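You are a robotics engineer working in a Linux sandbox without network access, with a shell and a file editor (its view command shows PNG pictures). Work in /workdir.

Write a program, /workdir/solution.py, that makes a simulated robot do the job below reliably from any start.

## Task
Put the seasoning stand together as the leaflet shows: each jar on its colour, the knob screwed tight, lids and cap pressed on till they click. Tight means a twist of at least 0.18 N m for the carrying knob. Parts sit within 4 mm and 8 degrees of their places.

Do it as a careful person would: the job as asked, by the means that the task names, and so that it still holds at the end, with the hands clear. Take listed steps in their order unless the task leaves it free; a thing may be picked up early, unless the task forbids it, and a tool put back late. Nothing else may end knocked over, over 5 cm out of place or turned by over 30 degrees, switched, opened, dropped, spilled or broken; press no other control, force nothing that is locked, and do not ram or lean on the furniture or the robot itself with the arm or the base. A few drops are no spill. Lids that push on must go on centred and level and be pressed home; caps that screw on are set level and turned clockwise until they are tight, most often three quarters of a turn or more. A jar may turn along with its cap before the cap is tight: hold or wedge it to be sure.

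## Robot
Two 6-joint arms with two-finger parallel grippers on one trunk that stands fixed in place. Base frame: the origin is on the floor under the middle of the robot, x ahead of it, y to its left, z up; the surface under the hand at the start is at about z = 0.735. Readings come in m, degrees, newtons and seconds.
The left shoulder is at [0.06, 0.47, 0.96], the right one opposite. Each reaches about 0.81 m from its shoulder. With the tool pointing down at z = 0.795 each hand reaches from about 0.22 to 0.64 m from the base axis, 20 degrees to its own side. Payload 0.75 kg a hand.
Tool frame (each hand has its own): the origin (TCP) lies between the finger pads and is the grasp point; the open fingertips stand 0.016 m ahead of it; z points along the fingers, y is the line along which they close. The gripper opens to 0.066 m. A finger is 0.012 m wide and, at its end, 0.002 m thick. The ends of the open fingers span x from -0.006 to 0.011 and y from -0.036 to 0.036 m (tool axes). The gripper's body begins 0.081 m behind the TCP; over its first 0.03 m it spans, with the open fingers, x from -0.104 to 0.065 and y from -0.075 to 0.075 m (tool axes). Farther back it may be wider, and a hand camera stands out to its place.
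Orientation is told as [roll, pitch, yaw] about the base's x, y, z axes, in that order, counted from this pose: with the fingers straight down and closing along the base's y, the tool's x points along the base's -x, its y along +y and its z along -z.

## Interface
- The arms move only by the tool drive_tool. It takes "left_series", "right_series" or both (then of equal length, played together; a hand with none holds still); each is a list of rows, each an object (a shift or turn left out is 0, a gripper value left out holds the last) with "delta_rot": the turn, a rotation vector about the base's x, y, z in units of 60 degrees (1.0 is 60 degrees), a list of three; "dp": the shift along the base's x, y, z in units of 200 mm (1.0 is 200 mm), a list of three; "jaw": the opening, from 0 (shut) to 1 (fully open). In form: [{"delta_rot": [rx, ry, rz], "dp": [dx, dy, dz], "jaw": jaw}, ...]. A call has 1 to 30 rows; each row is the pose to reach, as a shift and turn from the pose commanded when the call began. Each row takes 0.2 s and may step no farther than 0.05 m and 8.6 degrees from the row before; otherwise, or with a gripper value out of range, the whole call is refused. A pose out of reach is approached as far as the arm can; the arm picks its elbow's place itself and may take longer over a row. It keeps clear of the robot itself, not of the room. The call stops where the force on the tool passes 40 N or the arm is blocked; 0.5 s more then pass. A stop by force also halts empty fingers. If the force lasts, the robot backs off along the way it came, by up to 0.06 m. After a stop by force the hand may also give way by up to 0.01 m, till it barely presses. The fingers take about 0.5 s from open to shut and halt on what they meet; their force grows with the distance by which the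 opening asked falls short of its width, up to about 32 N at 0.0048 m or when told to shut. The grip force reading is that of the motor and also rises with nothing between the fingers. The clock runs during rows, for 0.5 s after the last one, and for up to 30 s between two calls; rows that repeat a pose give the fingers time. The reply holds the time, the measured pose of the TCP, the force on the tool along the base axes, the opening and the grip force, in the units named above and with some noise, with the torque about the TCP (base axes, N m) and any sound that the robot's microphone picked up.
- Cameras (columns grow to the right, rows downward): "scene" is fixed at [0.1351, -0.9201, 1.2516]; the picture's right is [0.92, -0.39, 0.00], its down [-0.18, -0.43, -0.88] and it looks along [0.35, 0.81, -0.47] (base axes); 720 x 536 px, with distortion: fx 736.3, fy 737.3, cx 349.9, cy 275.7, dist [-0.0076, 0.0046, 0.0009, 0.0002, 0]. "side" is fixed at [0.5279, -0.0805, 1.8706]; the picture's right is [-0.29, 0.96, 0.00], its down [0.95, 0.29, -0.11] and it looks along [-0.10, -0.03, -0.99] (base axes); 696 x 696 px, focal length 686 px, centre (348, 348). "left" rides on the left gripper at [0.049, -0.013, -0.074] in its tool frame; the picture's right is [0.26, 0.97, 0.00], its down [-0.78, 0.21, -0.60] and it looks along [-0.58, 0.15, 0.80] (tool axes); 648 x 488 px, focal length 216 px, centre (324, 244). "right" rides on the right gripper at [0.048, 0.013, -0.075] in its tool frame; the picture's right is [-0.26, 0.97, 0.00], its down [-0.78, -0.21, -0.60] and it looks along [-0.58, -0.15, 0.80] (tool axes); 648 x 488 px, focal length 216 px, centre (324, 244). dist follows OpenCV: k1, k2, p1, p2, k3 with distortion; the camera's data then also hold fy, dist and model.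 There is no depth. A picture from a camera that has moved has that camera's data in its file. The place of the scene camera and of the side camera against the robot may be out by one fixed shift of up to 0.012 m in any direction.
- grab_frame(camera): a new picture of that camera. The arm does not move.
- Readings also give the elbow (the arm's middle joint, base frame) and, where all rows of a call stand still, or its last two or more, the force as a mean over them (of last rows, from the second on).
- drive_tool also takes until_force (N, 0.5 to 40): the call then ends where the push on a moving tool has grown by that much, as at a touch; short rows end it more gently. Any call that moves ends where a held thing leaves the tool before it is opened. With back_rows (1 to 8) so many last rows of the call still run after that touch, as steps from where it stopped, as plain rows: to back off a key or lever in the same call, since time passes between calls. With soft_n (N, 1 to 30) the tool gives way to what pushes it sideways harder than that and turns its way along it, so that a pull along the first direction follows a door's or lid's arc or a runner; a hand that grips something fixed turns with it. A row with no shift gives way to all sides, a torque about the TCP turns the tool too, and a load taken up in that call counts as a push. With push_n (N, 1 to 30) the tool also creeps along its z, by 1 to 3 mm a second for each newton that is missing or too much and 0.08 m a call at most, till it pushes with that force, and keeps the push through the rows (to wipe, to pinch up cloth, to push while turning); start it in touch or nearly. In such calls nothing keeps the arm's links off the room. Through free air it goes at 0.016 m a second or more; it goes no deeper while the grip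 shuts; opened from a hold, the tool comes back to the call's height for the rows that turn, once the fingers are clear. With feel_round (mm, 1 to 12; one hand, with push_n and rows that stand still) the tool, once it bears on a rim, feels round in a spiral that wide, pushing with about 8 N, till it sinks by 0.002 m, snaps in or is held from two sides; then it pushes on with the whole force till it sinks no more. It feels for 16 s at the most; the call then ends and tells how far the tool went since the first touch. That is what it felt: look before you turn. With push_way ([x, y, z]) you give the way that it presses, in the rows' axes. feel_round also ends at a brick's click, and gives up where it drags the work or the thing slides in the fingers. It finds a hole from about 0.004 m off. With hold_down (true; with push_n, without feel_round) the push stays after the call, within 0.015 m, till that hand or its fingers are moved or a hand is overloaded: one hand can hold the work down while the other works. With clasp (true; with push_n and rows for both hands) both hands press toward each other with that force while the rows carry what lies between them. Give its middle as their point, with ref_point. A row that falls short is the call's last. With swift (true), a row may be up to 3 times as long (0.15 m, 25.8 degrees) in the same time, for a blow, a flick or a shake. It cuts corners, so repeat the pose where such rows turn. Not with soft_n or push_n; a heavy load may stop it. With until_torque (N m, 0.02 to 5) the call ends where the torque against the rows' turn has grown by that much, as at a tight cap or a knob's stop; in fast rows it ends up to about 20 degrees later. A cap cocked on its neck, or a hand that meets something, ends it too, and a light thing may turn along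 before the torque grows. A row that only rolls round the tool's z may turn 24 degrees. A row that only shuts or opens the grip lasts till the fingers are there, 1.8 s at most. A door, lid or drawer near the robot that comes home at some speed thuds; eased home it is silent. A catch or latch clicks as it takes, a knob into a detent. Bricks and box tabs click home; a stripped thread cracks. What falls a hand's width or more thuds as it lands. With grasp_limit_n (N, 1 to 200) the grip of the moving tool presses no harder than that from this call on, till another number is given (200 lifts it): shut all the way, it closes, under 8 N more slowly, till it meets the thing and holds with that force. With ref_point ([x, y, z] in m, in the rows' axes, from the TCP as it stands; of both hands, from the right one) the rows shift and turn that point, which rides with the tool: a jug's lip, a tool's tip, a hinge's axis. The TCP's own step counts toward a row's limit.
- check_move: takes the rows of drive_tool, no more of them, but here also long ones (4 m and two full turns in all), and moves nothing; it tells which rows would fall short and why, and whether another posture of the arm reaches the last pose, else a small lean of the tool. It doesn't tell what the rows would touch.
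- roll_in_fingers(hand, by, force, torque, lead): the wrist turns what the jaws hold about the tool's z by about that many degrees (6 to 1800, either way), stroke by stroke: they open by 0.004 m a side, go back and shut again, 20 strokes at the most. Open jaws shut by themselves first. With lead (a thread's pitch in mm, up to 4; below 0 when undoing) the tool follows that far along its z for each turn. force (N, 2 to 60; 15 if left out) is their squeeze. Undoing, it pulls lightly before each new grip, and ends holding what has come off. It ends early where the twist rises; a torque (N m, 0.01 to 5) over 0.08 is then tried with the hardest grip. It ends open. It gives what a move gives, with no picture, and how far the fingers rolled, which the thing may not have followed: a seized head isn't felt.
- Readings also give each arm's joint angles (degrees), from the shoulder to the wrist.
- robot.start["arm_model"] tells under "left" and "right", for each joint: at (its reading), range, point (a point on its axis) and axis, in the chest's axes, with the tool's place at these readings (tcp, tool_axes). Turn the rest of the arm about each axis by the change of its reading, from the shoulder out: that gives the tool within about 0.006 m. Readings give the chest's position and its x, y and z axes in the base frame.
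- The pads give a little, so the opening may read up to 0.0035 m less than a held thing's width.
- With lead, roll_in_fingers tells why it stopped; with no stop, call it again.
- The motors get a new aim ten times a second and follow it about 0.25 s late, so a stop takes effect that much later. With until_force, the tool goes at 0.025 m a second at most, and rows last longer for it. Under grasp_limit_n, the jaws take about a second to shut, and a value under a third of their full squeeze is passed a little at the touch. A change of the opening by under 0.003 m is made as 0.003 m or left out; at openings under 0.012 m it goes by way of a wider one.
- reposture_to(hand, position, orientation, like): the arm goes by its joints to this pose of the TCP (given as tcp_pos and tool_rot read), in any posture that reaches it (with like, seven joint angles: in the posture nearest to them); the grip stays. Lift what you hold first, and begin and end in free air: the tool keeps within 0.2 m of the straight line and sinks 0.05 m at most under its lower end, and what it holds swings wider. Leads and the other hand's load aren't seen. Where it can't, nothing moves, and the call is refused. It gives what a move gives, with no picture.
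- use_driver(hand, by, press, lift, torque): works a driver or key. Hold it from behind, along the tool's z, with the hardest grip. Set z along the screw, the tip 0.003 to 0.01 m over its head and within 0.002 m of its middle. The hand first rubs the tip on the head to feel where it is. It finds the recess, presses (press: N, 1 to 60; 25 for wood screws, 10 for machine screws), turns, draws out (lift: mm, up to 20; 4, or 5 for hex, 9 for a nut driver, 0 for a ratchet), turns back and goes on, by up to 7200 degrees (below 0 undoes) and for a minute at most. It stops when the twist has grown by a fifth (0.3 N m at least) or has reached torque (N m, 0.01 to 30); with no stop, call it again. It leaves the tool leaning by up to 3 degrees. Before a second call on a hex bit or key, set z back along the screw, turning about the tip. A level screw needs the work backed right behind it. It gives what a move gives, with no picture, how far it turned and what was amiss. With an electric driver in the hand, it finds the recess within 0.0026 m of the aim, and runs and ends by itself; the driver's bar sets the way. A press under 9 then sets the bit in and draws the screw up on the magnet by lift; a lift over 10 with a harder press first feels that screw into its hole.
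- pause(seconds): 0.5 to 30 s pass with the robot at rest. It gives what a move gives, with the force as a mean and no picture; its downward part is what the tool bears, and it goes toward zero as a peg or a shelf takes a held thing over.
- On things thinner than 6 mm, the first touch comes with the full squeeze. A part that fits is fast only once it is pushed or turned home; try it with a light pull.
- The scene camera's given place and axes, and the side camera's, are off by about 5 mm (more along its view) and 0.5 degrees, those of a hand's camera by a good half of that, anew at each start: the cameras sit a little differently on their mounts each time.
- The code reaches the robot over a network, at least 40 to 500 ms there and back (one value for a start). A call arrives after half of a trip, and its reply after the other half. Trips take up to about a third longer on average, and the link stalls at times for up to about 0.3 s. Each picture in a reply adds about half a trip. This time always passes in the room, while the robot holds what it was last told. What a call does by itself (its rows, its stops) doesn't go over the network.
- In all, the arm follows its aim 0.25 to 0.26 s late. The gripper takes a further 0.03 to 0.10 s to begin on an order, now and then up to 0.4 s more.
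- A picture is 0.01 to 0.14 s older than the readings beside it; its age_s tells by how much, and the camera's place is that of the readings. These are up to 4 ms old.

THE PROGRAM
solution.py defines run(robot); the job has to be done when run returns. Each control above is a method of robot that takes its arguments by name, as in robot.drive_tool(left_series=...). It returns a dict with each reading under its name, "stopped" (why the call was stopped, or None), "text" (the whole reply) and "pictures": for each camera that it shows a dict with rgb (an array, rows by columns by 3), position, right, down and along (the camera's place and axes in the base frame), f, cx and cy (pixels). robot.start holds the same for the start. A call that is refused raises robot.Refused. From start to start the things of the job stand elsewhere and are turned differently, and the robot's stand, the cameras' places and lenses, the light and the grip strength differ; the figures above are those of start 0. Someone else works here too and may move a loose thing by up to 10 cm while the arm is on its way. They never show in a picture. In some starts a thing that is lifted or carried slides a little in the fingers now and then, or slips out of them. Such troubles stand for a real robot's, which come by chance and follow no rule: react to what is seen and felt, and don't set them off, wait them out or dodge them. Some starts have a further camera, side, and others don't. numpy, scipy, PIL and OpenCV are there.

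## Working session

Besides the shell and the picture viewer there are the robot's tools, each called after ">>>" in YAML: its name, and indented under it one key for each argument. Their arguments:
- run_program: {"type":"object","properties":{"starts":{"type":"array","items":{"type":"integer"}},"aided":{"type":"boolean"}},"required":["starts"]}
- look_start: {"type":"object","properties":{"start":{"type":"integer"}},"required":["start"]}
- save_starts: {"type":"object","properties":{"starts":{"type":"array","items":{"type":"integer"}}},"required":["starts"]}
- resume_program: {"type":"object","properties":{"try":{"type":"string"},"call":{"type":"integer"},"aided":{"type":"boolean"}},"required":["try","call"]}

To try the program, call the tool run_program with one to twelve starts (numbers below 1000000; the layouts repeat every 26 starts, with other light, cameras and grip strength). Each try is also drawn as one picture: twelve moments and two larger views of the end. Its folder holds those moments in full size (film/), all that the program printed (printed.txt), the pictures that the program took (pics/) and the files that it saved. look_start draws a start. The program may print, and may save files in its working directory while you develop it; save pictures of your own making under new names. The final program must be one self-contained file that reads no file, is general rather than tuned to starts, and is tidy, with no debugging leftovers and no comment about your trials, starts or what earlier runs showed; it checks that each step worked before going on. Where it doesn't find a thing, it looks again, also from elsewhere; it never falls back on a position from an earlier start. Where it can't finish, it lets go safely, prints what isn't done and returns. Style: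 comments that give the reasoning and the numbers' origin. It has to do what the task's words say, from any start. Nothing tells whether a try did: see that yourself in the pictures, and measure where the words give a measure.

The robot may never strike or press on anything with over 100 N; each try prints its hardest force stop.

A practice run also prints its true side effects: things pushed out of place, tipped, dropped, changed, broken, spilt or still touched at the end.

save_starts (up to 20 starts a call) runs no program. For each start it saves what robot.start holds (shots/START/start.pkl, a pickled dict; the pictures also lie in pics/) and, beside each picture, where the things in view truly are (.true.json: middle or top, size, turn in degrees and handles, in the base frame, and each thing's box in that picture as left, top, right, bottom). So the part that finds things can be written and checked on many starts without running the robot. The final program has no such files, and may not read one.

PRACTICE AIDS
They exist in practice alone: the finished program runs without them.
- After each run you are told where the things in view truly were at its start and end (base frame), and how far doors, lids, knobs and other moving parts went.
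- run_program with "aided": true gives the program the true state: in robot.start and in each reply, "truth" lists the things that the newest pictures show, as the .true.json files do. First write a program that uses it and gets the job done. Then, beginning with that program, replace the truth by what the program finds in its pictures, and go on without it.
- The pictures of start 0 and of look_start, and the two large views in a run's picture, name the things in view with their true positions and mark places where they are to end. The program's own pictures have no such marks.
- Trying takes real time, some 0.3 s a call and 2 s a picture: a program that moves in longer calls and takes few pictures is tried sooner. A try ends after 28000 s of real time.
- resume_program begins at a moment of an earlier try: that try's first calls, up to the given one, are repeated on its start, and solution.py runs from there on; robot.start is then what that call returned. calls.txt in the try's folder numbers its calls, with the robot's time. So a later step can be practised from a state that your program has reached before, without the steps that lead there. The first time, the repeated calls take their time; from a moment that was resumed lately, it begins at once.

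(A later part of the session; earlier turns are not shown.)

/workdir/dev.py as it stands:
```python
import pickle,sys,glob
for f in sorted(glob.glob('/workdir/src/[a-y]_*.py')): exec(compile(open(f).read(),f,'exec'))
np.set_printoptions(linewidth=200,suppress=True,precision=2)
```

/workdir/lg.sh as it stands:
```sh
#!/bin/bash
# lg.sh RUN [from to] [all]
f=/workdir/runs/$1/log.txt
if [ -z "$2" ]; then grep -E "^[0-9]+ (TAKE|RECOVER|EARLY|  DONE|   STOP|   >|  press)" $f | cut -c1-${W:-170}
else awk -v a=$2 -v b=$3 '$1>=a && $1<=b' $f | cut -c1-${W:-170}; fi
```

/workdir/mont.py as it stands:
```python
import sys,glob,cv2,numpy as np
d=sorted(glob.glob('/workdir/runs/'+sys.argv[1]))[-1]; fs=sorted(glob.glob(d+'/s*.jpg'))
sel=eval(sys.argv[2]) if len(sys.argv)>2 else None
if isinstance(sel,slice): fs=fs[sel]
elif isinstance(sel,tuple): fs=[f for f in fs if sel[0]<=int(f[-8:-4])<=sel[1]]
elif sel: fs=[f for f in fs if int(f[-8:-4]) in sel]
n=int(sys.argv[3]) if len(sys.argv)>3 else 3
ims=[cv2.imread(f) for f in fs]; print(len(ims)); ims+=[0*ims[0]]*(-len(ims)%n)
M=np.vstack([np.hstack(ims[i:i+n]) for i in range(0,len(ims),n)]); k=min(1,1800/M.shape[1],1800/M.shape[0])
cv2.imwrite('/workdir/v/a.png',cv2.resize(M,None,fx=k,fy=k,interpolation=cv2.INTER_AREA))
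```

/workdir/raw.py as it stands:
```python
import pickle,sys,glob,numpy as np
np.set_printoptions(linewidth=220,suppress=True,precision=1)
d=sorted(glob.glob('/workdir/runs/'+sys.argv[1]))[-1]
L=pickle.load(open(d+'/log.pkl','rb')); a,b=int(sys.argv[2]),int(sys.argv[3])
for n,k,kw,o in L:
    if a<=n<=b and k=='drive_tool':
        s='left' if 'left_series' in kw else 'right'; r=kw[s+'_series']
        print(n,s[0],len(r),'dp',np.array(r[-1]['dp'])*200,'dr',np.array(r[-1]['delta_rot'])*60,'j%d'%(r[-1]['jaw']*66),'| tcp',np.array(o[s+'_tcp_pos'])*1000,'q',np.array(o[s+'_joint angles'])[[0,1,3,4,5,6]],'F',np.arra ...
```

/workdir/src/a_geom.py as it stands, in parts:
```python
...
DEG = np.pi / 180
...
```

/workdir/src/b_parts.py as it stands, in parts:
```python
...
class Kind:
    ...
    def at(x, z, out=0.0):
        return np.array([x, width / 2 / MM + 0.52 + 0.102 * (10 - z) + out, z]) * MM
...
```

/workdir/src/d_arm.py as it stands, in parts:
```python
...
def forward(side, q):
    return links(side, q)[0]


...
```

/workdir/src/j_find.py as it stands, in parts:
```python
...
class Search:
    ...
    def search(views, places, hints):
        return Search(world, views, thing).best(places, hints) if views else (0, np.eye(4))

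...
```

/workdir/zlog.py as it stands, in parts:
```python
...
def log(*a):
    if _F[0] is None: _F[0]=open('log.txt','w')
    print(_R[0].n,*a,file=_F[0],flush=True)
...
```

```bash
cd /workdir && python raw.py 020_start111 804 811 | cut -c1-200; W=150 ./lg.sh 020_start122 296 323; python raw.py 020_start122 305 323 | cut -c1-200; python mont.py 020_start122 "(304,327)" 4
```

```text
804 l 3 dp [ 0.3 -0.  -2.5] dr [-0.1  0.2  0.4] j0 | tcp [441.9 153.8 835.1] q [42.9 33.2 86.1 -9.8 55.5 40. ] F [-10.   3.  10.] w24.4  
806 l 2 dp [0. 0. 0.] dr [0. 0. 0.] j0 | tcp [440.3 156.4 834.2] q [42.6 31.3 89.8 -9.9 51.  40.4] F [-3. -8. 11.] w24.4  
808 l 1 dp [ 0.5 -5.5  0.3] dr [ 2.7 -0.2 -0.3] j0 | tcp [440.  154.  833.6] q [ 43.5  32.7  87.5 -11.6  54.1  41.3] F [-7. -2. 12.] w24.6  
809 l 8 dp [-2.   3.2 67.3] dr [-1.  -0.1 -0.4] j0 | tcp [441.5 180.9 873.5] q [ 41.2  28.4  86.2 -11.   62.9  38.7] F [-0. -0. -5.] w24.6  
810 l 13 dp [-105.2  -28.3  -80.1] dr [  1.4  -1.3 -45.1] j0 | tcp [340.6 155.2 810.3] q [ 51.6  22.9 110.9 -11.6  37.4   7.9] F [-3.  4.  2.] w24.6  
299         look base 87/555 plate 85/555 bench 90/133 peanut jar 95/183
299   held foot [38.3 -0.3 55.9] axis [-36.1   0.5 -53.9] 0.0491
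299   carry cost 1.5 q [-46.  61.  43. -10.  45.  20.] op 66
301         look base 81/449 plate 83/651 bench 96/194 peanut jar 86/183
305         look base 82/457 plate 85/685 bench 96/192 peanut jar 83/182
309         look base 81/452 plate 83/681 bench 94/192 peanut jar 85/182
309     hover [ 0.5 -0.6  2. ] tilt [-0.7  1. ]
310       sunk [ 0.7 -0.9 -0.2] F [-6.  5.  0.]
311         look base 83/452 plate 85/691 bench 96/193 peanut jar 83/182
312    > the left tool went since the first touch: [-0.0028, 0.0026, -0.0027]
312       felt [  0.7  -1.5 -36.9] F [ 11. -12.   6.]
313         look base 77/424 plate 76/634 bench 93/191 peanut jar 76/109
313   in plate [  1.5  -2.9 -36.3] foot [34.7  0.2 57.4] axis [-31.6   0.  -58.4]
317         look base 82/397 plate 84/598 bench 96/190 peanut jar 70/112
321         look base 14/431 plate 17/633 bench 95/203 peanut jar 67/104
321 RECOVER the base isn't seen where it was ['base']
322   carry cost 0.2 q [-56.  33.  95.   2.  43.   2.] op 66
306 l 1 dp [ 0.2  0.5 -0.2] dr [ 0.   0.1 -0.1] j0 | tcp [520.2 -46.4 861.2] q [ 46.   57.9  40.2  10.3  49.2 -18.9] F [ 3. -4. -3.] w49.1  
307 l 1 dp [-0.1  0.2  0.2] dr [ 0.2 -0.1  0.1] j0 | tcp [521.  -44.1 860.2] q [ 46.   57.9  40.1   9.4  49.7 -18.2] F [-4.  5. -3.] w49.1  
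308 l 1 dp [ 0.  -0.3 -0.1] dr [ 0.  -0.2 -0.3] j0 | tcp [520.9 -45.  860.8] q [ 46.   57.9  40.1   9.8  49.4 -18.7] F [ 2. -2. -3.] w49.1  
310 l 3 dp [ -0.4   1.1 -18.2] dr [ 0.8  0.8 -0.1] j0 | tcp [521.5 -45.3 858.7] q [ 46.1  58.1  40.1   9.7  49.  -18.7] F [-6.  5.  0.] w49.1  
312 l 2 dp [0. 0. 0.] dr [0. 0. 0.] j0 | tcp [518.6 -44.1 820.8] q [ 46.1  57.6  49.7  12.4  37.2 -22.1] F [ 11. -12.   6.] w48.8  
314 l 7 dp [ 0.6  8.9 -3.5] dr [8.3 5.7 0.8] j0 | tcp [519.1 -37.7 822.6] q [ 46.1  64.4  32.6   7.2  56.3 -16.7] F [-3.  2.  7.] w49.1  
315 l 2 dp [ 3.6 -9.  29.6] dr [-3.2 -2.5 -1.2] j0 | tcp [517.8 -37.5 822.3] q [ 46.1  63.4  34.8   7.9  54.6 -17.5] F [ 14. -16.  -1.] w49.1  
316 l 4 dp [ -2.5   2.3 -24. ] dr [ 2.7  2.7 -0.2] j0 | tcp [518.5 -34.9 823.2] q [ 45.8  65.6  29.6   7.6  59.7 -17.6] F [-12.  13.  12.] w49.1  
318 l 12 dp [-16.9  24.4  -1. ] dr [7.  5.4 1.5] j0 | tcp [506.1 -18.  823.7] q [ 45.9  66.   26.9   5.9  68.7 -15.1] F [ 14. -16.   7.] w49.1  
319 l 13 dp [-4.3  1.6 -0.8] dr [-0.1  0.  -0.4] j0 | tcp [502.6 -15.9 823.5] q [ 45.9  63.5  31.9   6.4  66.2 -15. ] F [ 15. -16.   8.] w49.1  
320 l 12 dp [ 2.4 -1.8  3.1] dr [ 0.5  0.  -0.4] j0 | tcp [503.1 -14.  822.9] q [ 45.8  65.9  27.    6.1  70.3 -14.8] F [ 10. -10.  10.] w49.1  
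322 l 8 dp [-3.8  4.5 57.9] dr [0.1 0.2 0.5] j0 | tcp [493.7  -0.5 845.2] q [ 45.7  63.8  26.2   5.2  77.2 -14.5] F [ 2. -1. -6.] w49.1  
323 l 28 dp [-169.1   85.2  -73.4] dr [9.9 2.3 0. ] j0 | tcp [320.9  83.8 800.4] q [56.4 32.  95.7 -1.5 46.8 -2.3] F [-6.  8.  5.] w49.1  
7
```

View /workdir/v/a.png

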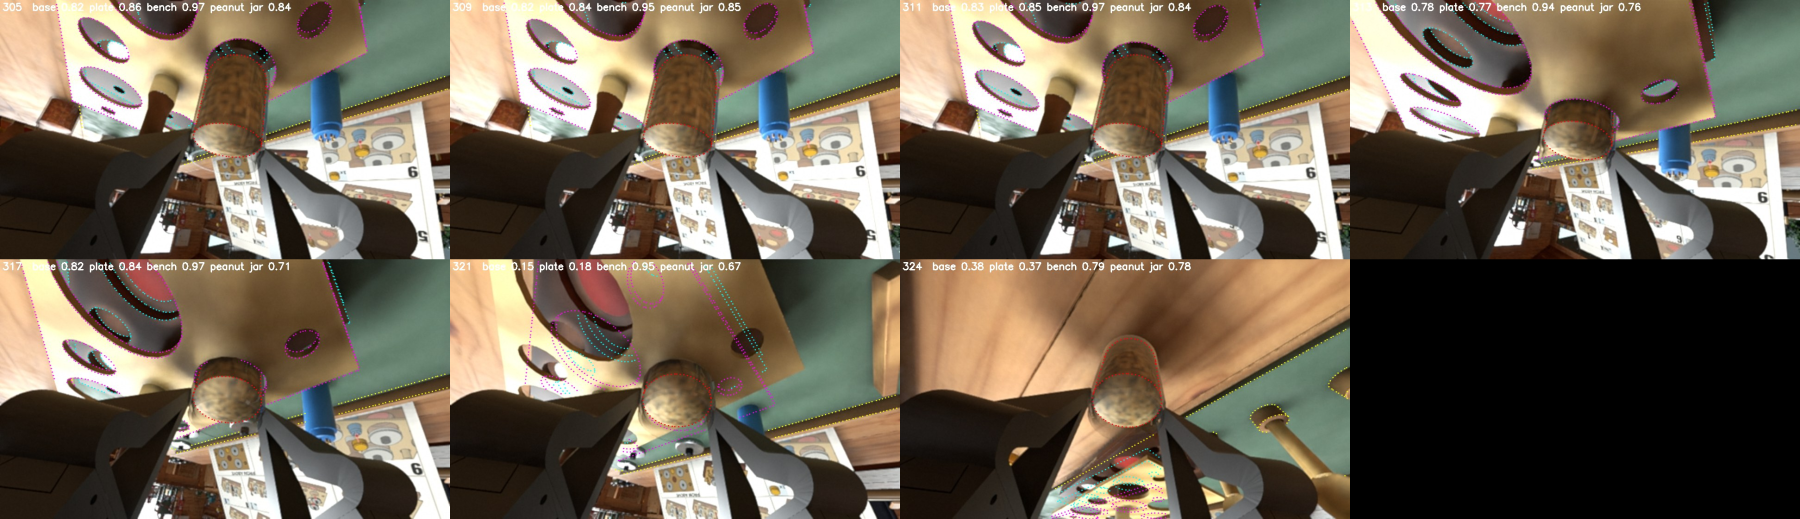

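```bash
cd /workdir && for s in 117 108 104; do echo == $s; grep -E "(TAKE|DONE) spoon" runs/020_start$s/log.txt | sed -E 's/ +/ /g; s/\. / /g; s/\| base foot.*yaw (.*) TRUE/| \1 T/; s/op 28.*//' | cut -c1-150; done
```

```text
== 117
637 TAKE spoon 1(z1.0): right at[ 0 0 63.] pitch 36 q[ 45 67 32 29 51 -40.] 
676 DONE spoon 1 foot [ 35 -108.4 11.9] tilt [-0.6 -1.7] yaw 15.7 | -2.2 T d[-3 4 -2.] tilt 0 yaw -75.0
676 TAKE spoon 4(z1.0): left at[ 0 0 63.] pitch 9 q[-22 33 90 -9 53 59.] 
709 DONE spoon 4 foot [-47.6 185 0.2] tilt [ 0 -0.] yaw -15.0 | -2.2 T d[-3 3 -1.] tilt 0 yaw -108.0
709 TAKE spoon 4(z1.0): right at[ 0 0 63.] pitch 36 q[ 48 62 41 14 42 -12.] 
751 DONE spoon 4 foot [ -35 -108.1 9.9] tilt [-0.1 0 ] yaw 0.2 | -2.1 T d[-3 3 -1.] tilt 0 yaw -91.0
751 TAKE spoon 3(z1.0): left at[ 0 0 63.] pitch 45 q[-17 34 102 -67 42 113.] 
813 DONE spoon 3 foot [ 34.2 108.2 10.3] tilt [-0.4 0.1] yaw -2.2 | -0.8 T d[-2 3 -1.] tilt 0 yaw -98.0
813 TAKE spoon 2(z1.0): left at[ 0 0 63.] pitch 27 q[-31 35 90 -24 37 53.] 
846 DONE spoon 2 foot [-35 108.4 9.9] tilt [-0.3 -0.2] yaw -3.3 | -1.1 T d[-3 4 -1.] tilt 0 yaw -98.0
== 108
611 TAKE spoon 1(z1.0): left at[ 0 0 63.] pitch 18 q[-34 36 86 -20 52 65.] 
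641 DONE spoon 1 foot [-43.1 1.3 11.7] tilt [-13.6 -0.8] yaw 14.3 | -2.2 T d[ 1 6 -1.] tilt 14 yaw -77.0
641 TAKE spoon 1(z1.0): right at[ 0 0 63.] pitch 0 q[ 52 41 74 -7 56 -27.] 
673 DONE spoon 1 foot [ 34.5 -108.4 10.9] tilt [-0.3 1.7] yaw 1.1 | -1.8 T d[ 3 6 -1.] tilt 2 yaw -90.0
673 TAKE spoon 2(z1.0): left at[ 0 0 63.] pitch 18 q[-28 30 97 -22 48 73.] 
695 DONE spoon 2 foot [-44.2 0.3 11.4] tilt [-13 -0.5] yaw 13.8 | -1.8 T d[ 2 3 -1.] tilt 13 yaw -77.0
695 TAKE spoon 2(z1.0): right at[ 0 0 63.] pitch 0 q[ 52 41 73 -6 57 -27.] 
732 DONE spoon 2 foot [ -34.9 -107.8 9.9] tilt [-0.2 0 ] yaw 0.3 | -1.7 T d[2 6 0.] tilt 0 yaw -92.0
732 TAKE spoon 4(z1.0): left at[ 0 0 63.] pitch 18 q[-13 22 112 -26 41 79.] 
770 DONE spoon 4 foot [ 34.3 110.5 10.5] tilt [ 3.1 -5 ] yaw -6.4 | -1.7 T d[ 2 6 -0.] tilt 5 yaw -100.0
770 TAKE spoon 3(z1.0): left at[ 0 0 63.] pitch 9 q[-25 27 102 -11 47 55.] 
819 DONE spoon 3 foot [-34.3 109.6 10.5] tilt [ 1 -1.1] yaw -4.6 | -1.6 T d[ 2 5 -0.] tilt 2 yaw -100.0
== 104
567 TAKE spoon 1(z1.0): left at[ 0 0 63.] pitch 18 q[-34 35 87 -22 51 67.] 
588 DONE spoon 1 foot [-45.7 0.2 10.8] tilt [-10.7 0.3] yaw 14.8 | -0.4 T d[-3 -0 -1.] tilt 10 yaw -76.0
588 TAKE spoon 1(z1.0): right at[ 0 0 63.] pitch 9 q[ 49 40 76 -1 52 -39.] 
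626 DONE spoon 1 foot [ 34.2 -108.2 9.9] tilt [0 0.1] yaw 0.2 | -0.1 T d[-3 -1 -1.] tilt 0 yaw -90.0
626 TAKE spoon 2(z1.0): left at[ 0 0 63.] pitch 18 q[-27 30 96 -25 49 77.] 
652 DONE spoon 2 foot [-42.4 -1.6 11.9] tilt [-15.2 -0.1] yaw 10.3 | -0.4 T d[-3 -1 -1.] tilt 14 yaw -77.0
652 TAKE spoon 2(z1.0): right at[ 0 0 63.] pitch 0 q[ 52 43 71 -12 59 -25.] 
686 DONE spoon 2 foot [ -35.5 -107.6 10 ] tilt [-0.2 0.2] yaw 0.2 | -0.2 T d[-4 0 -1.] tilt 0 yaw -90.0
686 TAKE spoon 4(z1.0): left at[ 0 0 63.] pitch 18 q[-13 22 111 -28 42 80.] 
720 DONE spoon 4 foot [ 34.8 108.2 9.8] tilt [-0 0.] yaw 0.3 | -0.1 T d[-3 0 -1.] tilt 0 yaw -89.0
720 TAKE spoon 3(z1.0): left at[ 0 0 63.] pitch 9 q[-25 27 101 -11 49 55.] 
747 DONE spoon 3 foot [-35.3 108.1 10.1] tilt [ 0.1 -0.5] yaw -0.4 | -0.2 T d[-4 -0 -1.] tilt 0 yaw -91.0
```

```bash
cd /workdir && W=140 ./lg.sh 020_start117 637 676 | sed -E 's/ +/ /g'; python mont.py 020_start117 "(637,677)" 4
```

```text
637 look base 74/391 plate 86/550 bench 97/306
637 DONE lid 2 foot [-35. -56. 72.] tilt [ 0. -0.] | base foot [3.4 8. 0. ] tilt [0. 0.] yaw -2.0 TRUE d[-4. 3. 0.] tilt 0 yaw -86.0
637 BRING spoon 1
637 TAKE spoon 1(z1.0): right at[ 0. 0. 63.] pitch 36 q[ 45. 67. 32. 29. 51. -40.] op 28 cost 5.7 to [ 570. -209. 758.] z1.0
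639 look base 95/112 plate 96/104 bench 95/387 spoon 1 90/91
641 look base 81/216 plate 80/218 bench 89/302 spoon 1 84/97
643 look base 88/136 plate 87/134 bench 90/316 spoon 1 88/120
652 look base 97/73 plate 97/73 bench 93/366 spoon 1 86/84
652 held foot [38.1 0.2 58.4] axis [-35.3 -0.2 -54.7] 0.0106
652 carry cost 1.3 q [ 15. 41. 81. 49. 46. -85.] op 28
654 look base 73/308 plate 87/347 bench 97/203 spoon 1 66/84
656 look base 75/302 plate 88/370 bench 95/196 spoon 1 72/84
659 look base 75/298 plate 87/365 bench 94/200 spoon 1 72/83
659 hover [-0.1 -0.3 3.2] tilt [-0.6 0.1]
660 sunk [-1.1 0.5 -6.6] F [-5. -0. 1.]
661 look base 76/291 plate 86/377 bench 95/192 spoon 1 73/71
661 in plate [-0.5 0.1 -6.4] foot [38.2 -0.9 58.8] axis [-35. 0.9 -55. ]
666 look base 81/282 plate 85/431 bench 95/166 spoon 1 75/56
670 look base 81/260 plate 85/432 bench 95/170 spoon 1 76/57
670 hover [0.8 0.2 1.5] tilt [ 0.1 -0.2]
671 sunk [ 1.6 0.8 -1.2] F [-4. -1. 4.]
672 sunk [ 0.6 0.2 -6.2] F [-4. -1. 3.]
673 look base 83/277 plate 86/432 bench 97/158 spoon 1 75/37
673 in base [ 0.4 -1.1 -6. ] foot [39. -0.8 57.4] axis [-36.3 0.9 -53.6]
676 look base 75/327 plate 84/408 bench 98/219 spoon 1 82/72
676 DONE spoon 1 foot [ 35. -108.4 11.9] tilt [-0.6 -1.7] yaw 15.7 | base foot [3.8 8. 0. ] tilt [0. 0.] yaw -2.2 TRUE d[-3. 4. -2.
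676 BRING spoon 2
676 TAKE spoon 4(z1.0): left at[ 0. 0. 63.] pitch 9 q[-22. 33. 90. -9. 53. 59.] op 28 cost 6.7 to [498. 87. 748.] z1.0
13
```

View /workdir/v/a.png

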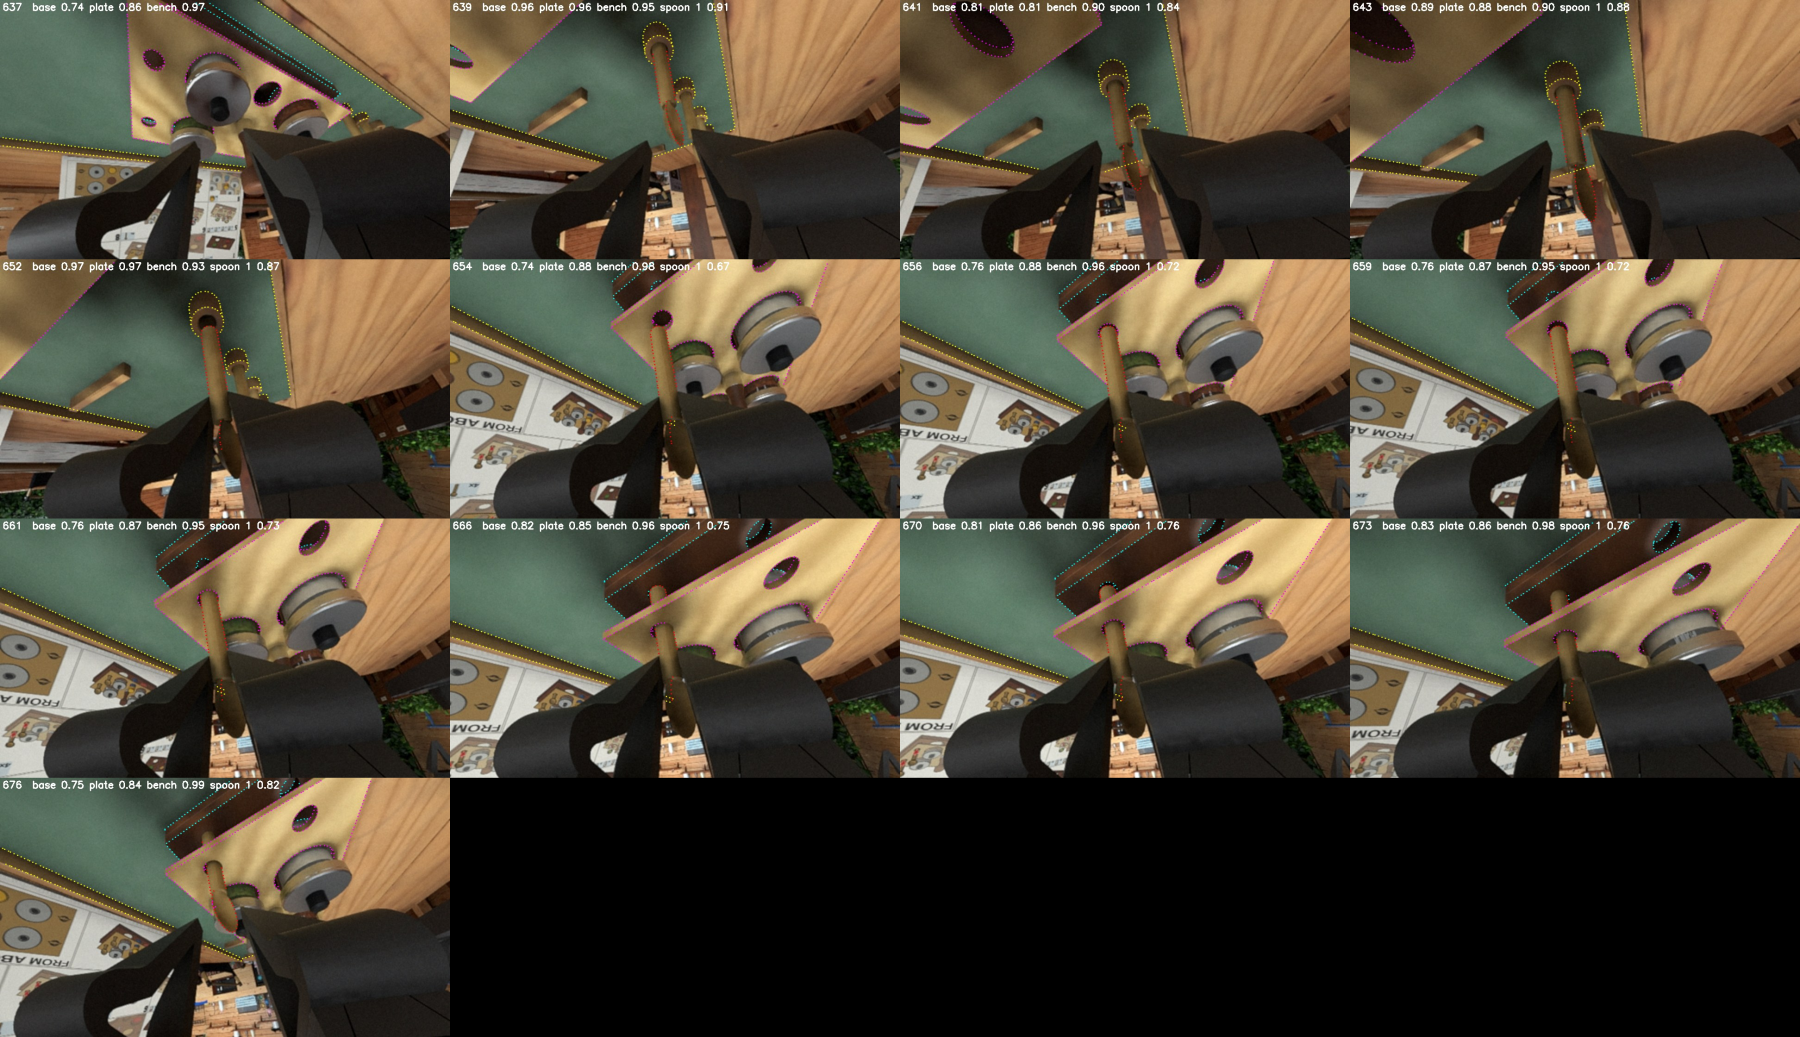

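```bash
cd /workdir && export OMP_NUM_THREADS=1 OPENBLAS_NUM_THREADS=1 && cat > q14.py <<'E'
from dev import *
import re
rows=[]
for d in sorted(glob.glob('runs/%s_start*'%sys.argv[1])):
    yaw={}; tk=None
    for l in open(d+'/log.txt'):
        m=re.search(r'TAKE (spoon \d).*: (\w+) at.*pitch (-?\d+) q\[(.*?)\]',l)
        if m: tk=(m[1],m[2],int(m[3]),np.array(m[4].split(),float)*DEG); continue
        m=re.search(r'carry cost .* q \[(.*?)\]',l)
        if m: qc=np.array(m[1].split(),float)*DEG
        m=re.search(r'DONE (spoon \d) foot \[(.*?)\] tilt.*? yaw (\S+) \|.* yaw (\S+) +TRUE.*yaw (\S+)',l)
        if m and tk:
            b=lambda q:np.degrees(np.arctan2(*forward(tk[1],q)[1::-1,1]))
            t0=yaw.get(m[1],0); t1=float(m[5])+90; yaw[m[1]]=t1
            f=lambda a:(a+90)%180-90
            rows.append((tk[1],tk[2],f(b(tk[3])-t0),f(b(qc)-t1),float(m[3])+float(m[4])-t1,d[-3:],m[2])); tk=None
for r in sorted(rows,key=lambda r:(r[1],round(r[2]/8))): print('%s pitch %d skew at take %.0f at end %.0f | est-true %.1f'%r[:5],r[5])
E
python q14.py 020
```

```text
right pitch 0 skew at take -21 at end -17 | est-true 0.0 104
right pitch 0 skew at take -21 at end -21 | est-true -0.7 108
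right pitch 0 skew at take -22 at end -20 | est-true 0.6 108
right pitch 0 skew at take -17 at end -18 | est-true 0.1 122
right pitch 0 skew at take -13 at end -14 | est-true -0.3 125
left pitch 0 skew at take 18 at end 18 | est-true -0.1 111
left pitch 0 skew at take 18 at end 18 | est-true -0.1 111
left pitch 0 skew at take 17 at end 22 | est-true 1.6 113
left pitch 0 skew at take 15 at end 15 | est-true 0.3 119
right pitch 9 skew at take -16 at end -18 | est-true 0.1 104
right pitch 9 skew at take -15 at end -14 | est-true -0.1 119
right pitch 9 skew at take -17 at end -21 | est-true -0.4 121
right pitch 9 skew at take -18 at end -19 | est-true -0.2 121
right pitch 9 skew at take -12 at end -14 | est-true -0.4 128
right pitch 9 skew at take -12 at end -21 | est-true -2.8 125
left pitch 9 skew at take -0 at end -1 | est-true 0.7 119
left pitch 9 skew at take -0 at end 3 | est-true 0.7 119
right pitch 9 skew at take 1 at end 2 | est-true 0.7 119
right pitch 9 skew at take -1 at end 0 | est-true -0.4 128
left pitch 9 skew at take 17 at end 17 | est-true 0.4 104
left pitch 9 skew at take 17 at end 25 | est-true 3.8 108
left pitch 9 skew at take 19 at end 19 | est-true 1.1 111
left pitch 9 skew at take 14 at end 18 | est-true 0.8 117
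left pitch 9 skew at take 15 at end 16 | est-true 0.3 119
left pitch 9 skew at take 19 at end 19 | est-true 0.2 121
left pitch 9 skew at take 15 at end 15 | est-true 0.5 122
left pitch 9 skew at take 16 at end 14 | est-true -0.4 128
left pitch 9 skew at take 25 at end -1 | est-true -0.5 122
left pitch 18 skew at take -4 at end -3 | est-true 0.3 125
left pitch 18 skew at take -7 at end -5 | est-true -0.9 125
left pitch 18 skew at take 1 at end 2 | est-true 0.4 104
left pitch 18 skew at take 1 at end 3 | est-true -3.1 104
left pitch 18 skew at take 2 at end 1 | est-true -0.9 108
left pitch 18 skew at take 3 at end 2 | est-true -1.0 108
left pitch 18 skew at take 3 at end 3 | est-true 0.2 121
left pitch 18 skew at take -4 at end -4 | est-true 1.4 125
left pitch 18 skew at take 1 at end -0 | est-true 1.3 128
left pitch 18 skew at take -0 at end -0 | est-true 1.7 128
left pitch 18 skew at take 4 at end 5 | est-true 1.0 121
left pitch 18 skew at take 17 at end 16 | est-true -0.8 104
left pitch 18 skew at take 17 at end 25 | est-true 1.9 108
left pitch 18 skew at take 19 at end 17 | est-true 0.0 111
left pitch 18 skew at take 17 at end 18 | est-true -0.4 113
left pitch 18 skew at take 14 at end 17 | est-true 1.5 122
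left pitch 18 skew at take 15 at end 14 | est-true -0.6 128
left pitch 18 skew at take 20 at end 18 | est-true 0.8 121
right pitch 27 skew at take -20 at end -19 | est-true 0.3 122
right pitch 27 skew at take -11 at end -13 | est-true -0.8 113
left pitch 27 skew at take -4 at end -3 | est-true -0.2 125
left pitch 27 skew at take 11 at end 16 | est-true -0.3 125
left pitch 27 skew at take 17 at end 17 | est-true 1.5 113
left pitch 27 skew at take 23 at end 21 | est-true 3.6 117
right pitch 36 skew at take -13 at end -9 | est-true 1.0 113
right pitch 36 skew at take -15 at end -35 | est-true -1.5 117
right pitch 36 skew at take -17 at end -22 | est-true -0.9 117
left pitch 45 skew at take 11 at end 20 | est-true 5.0 117
```

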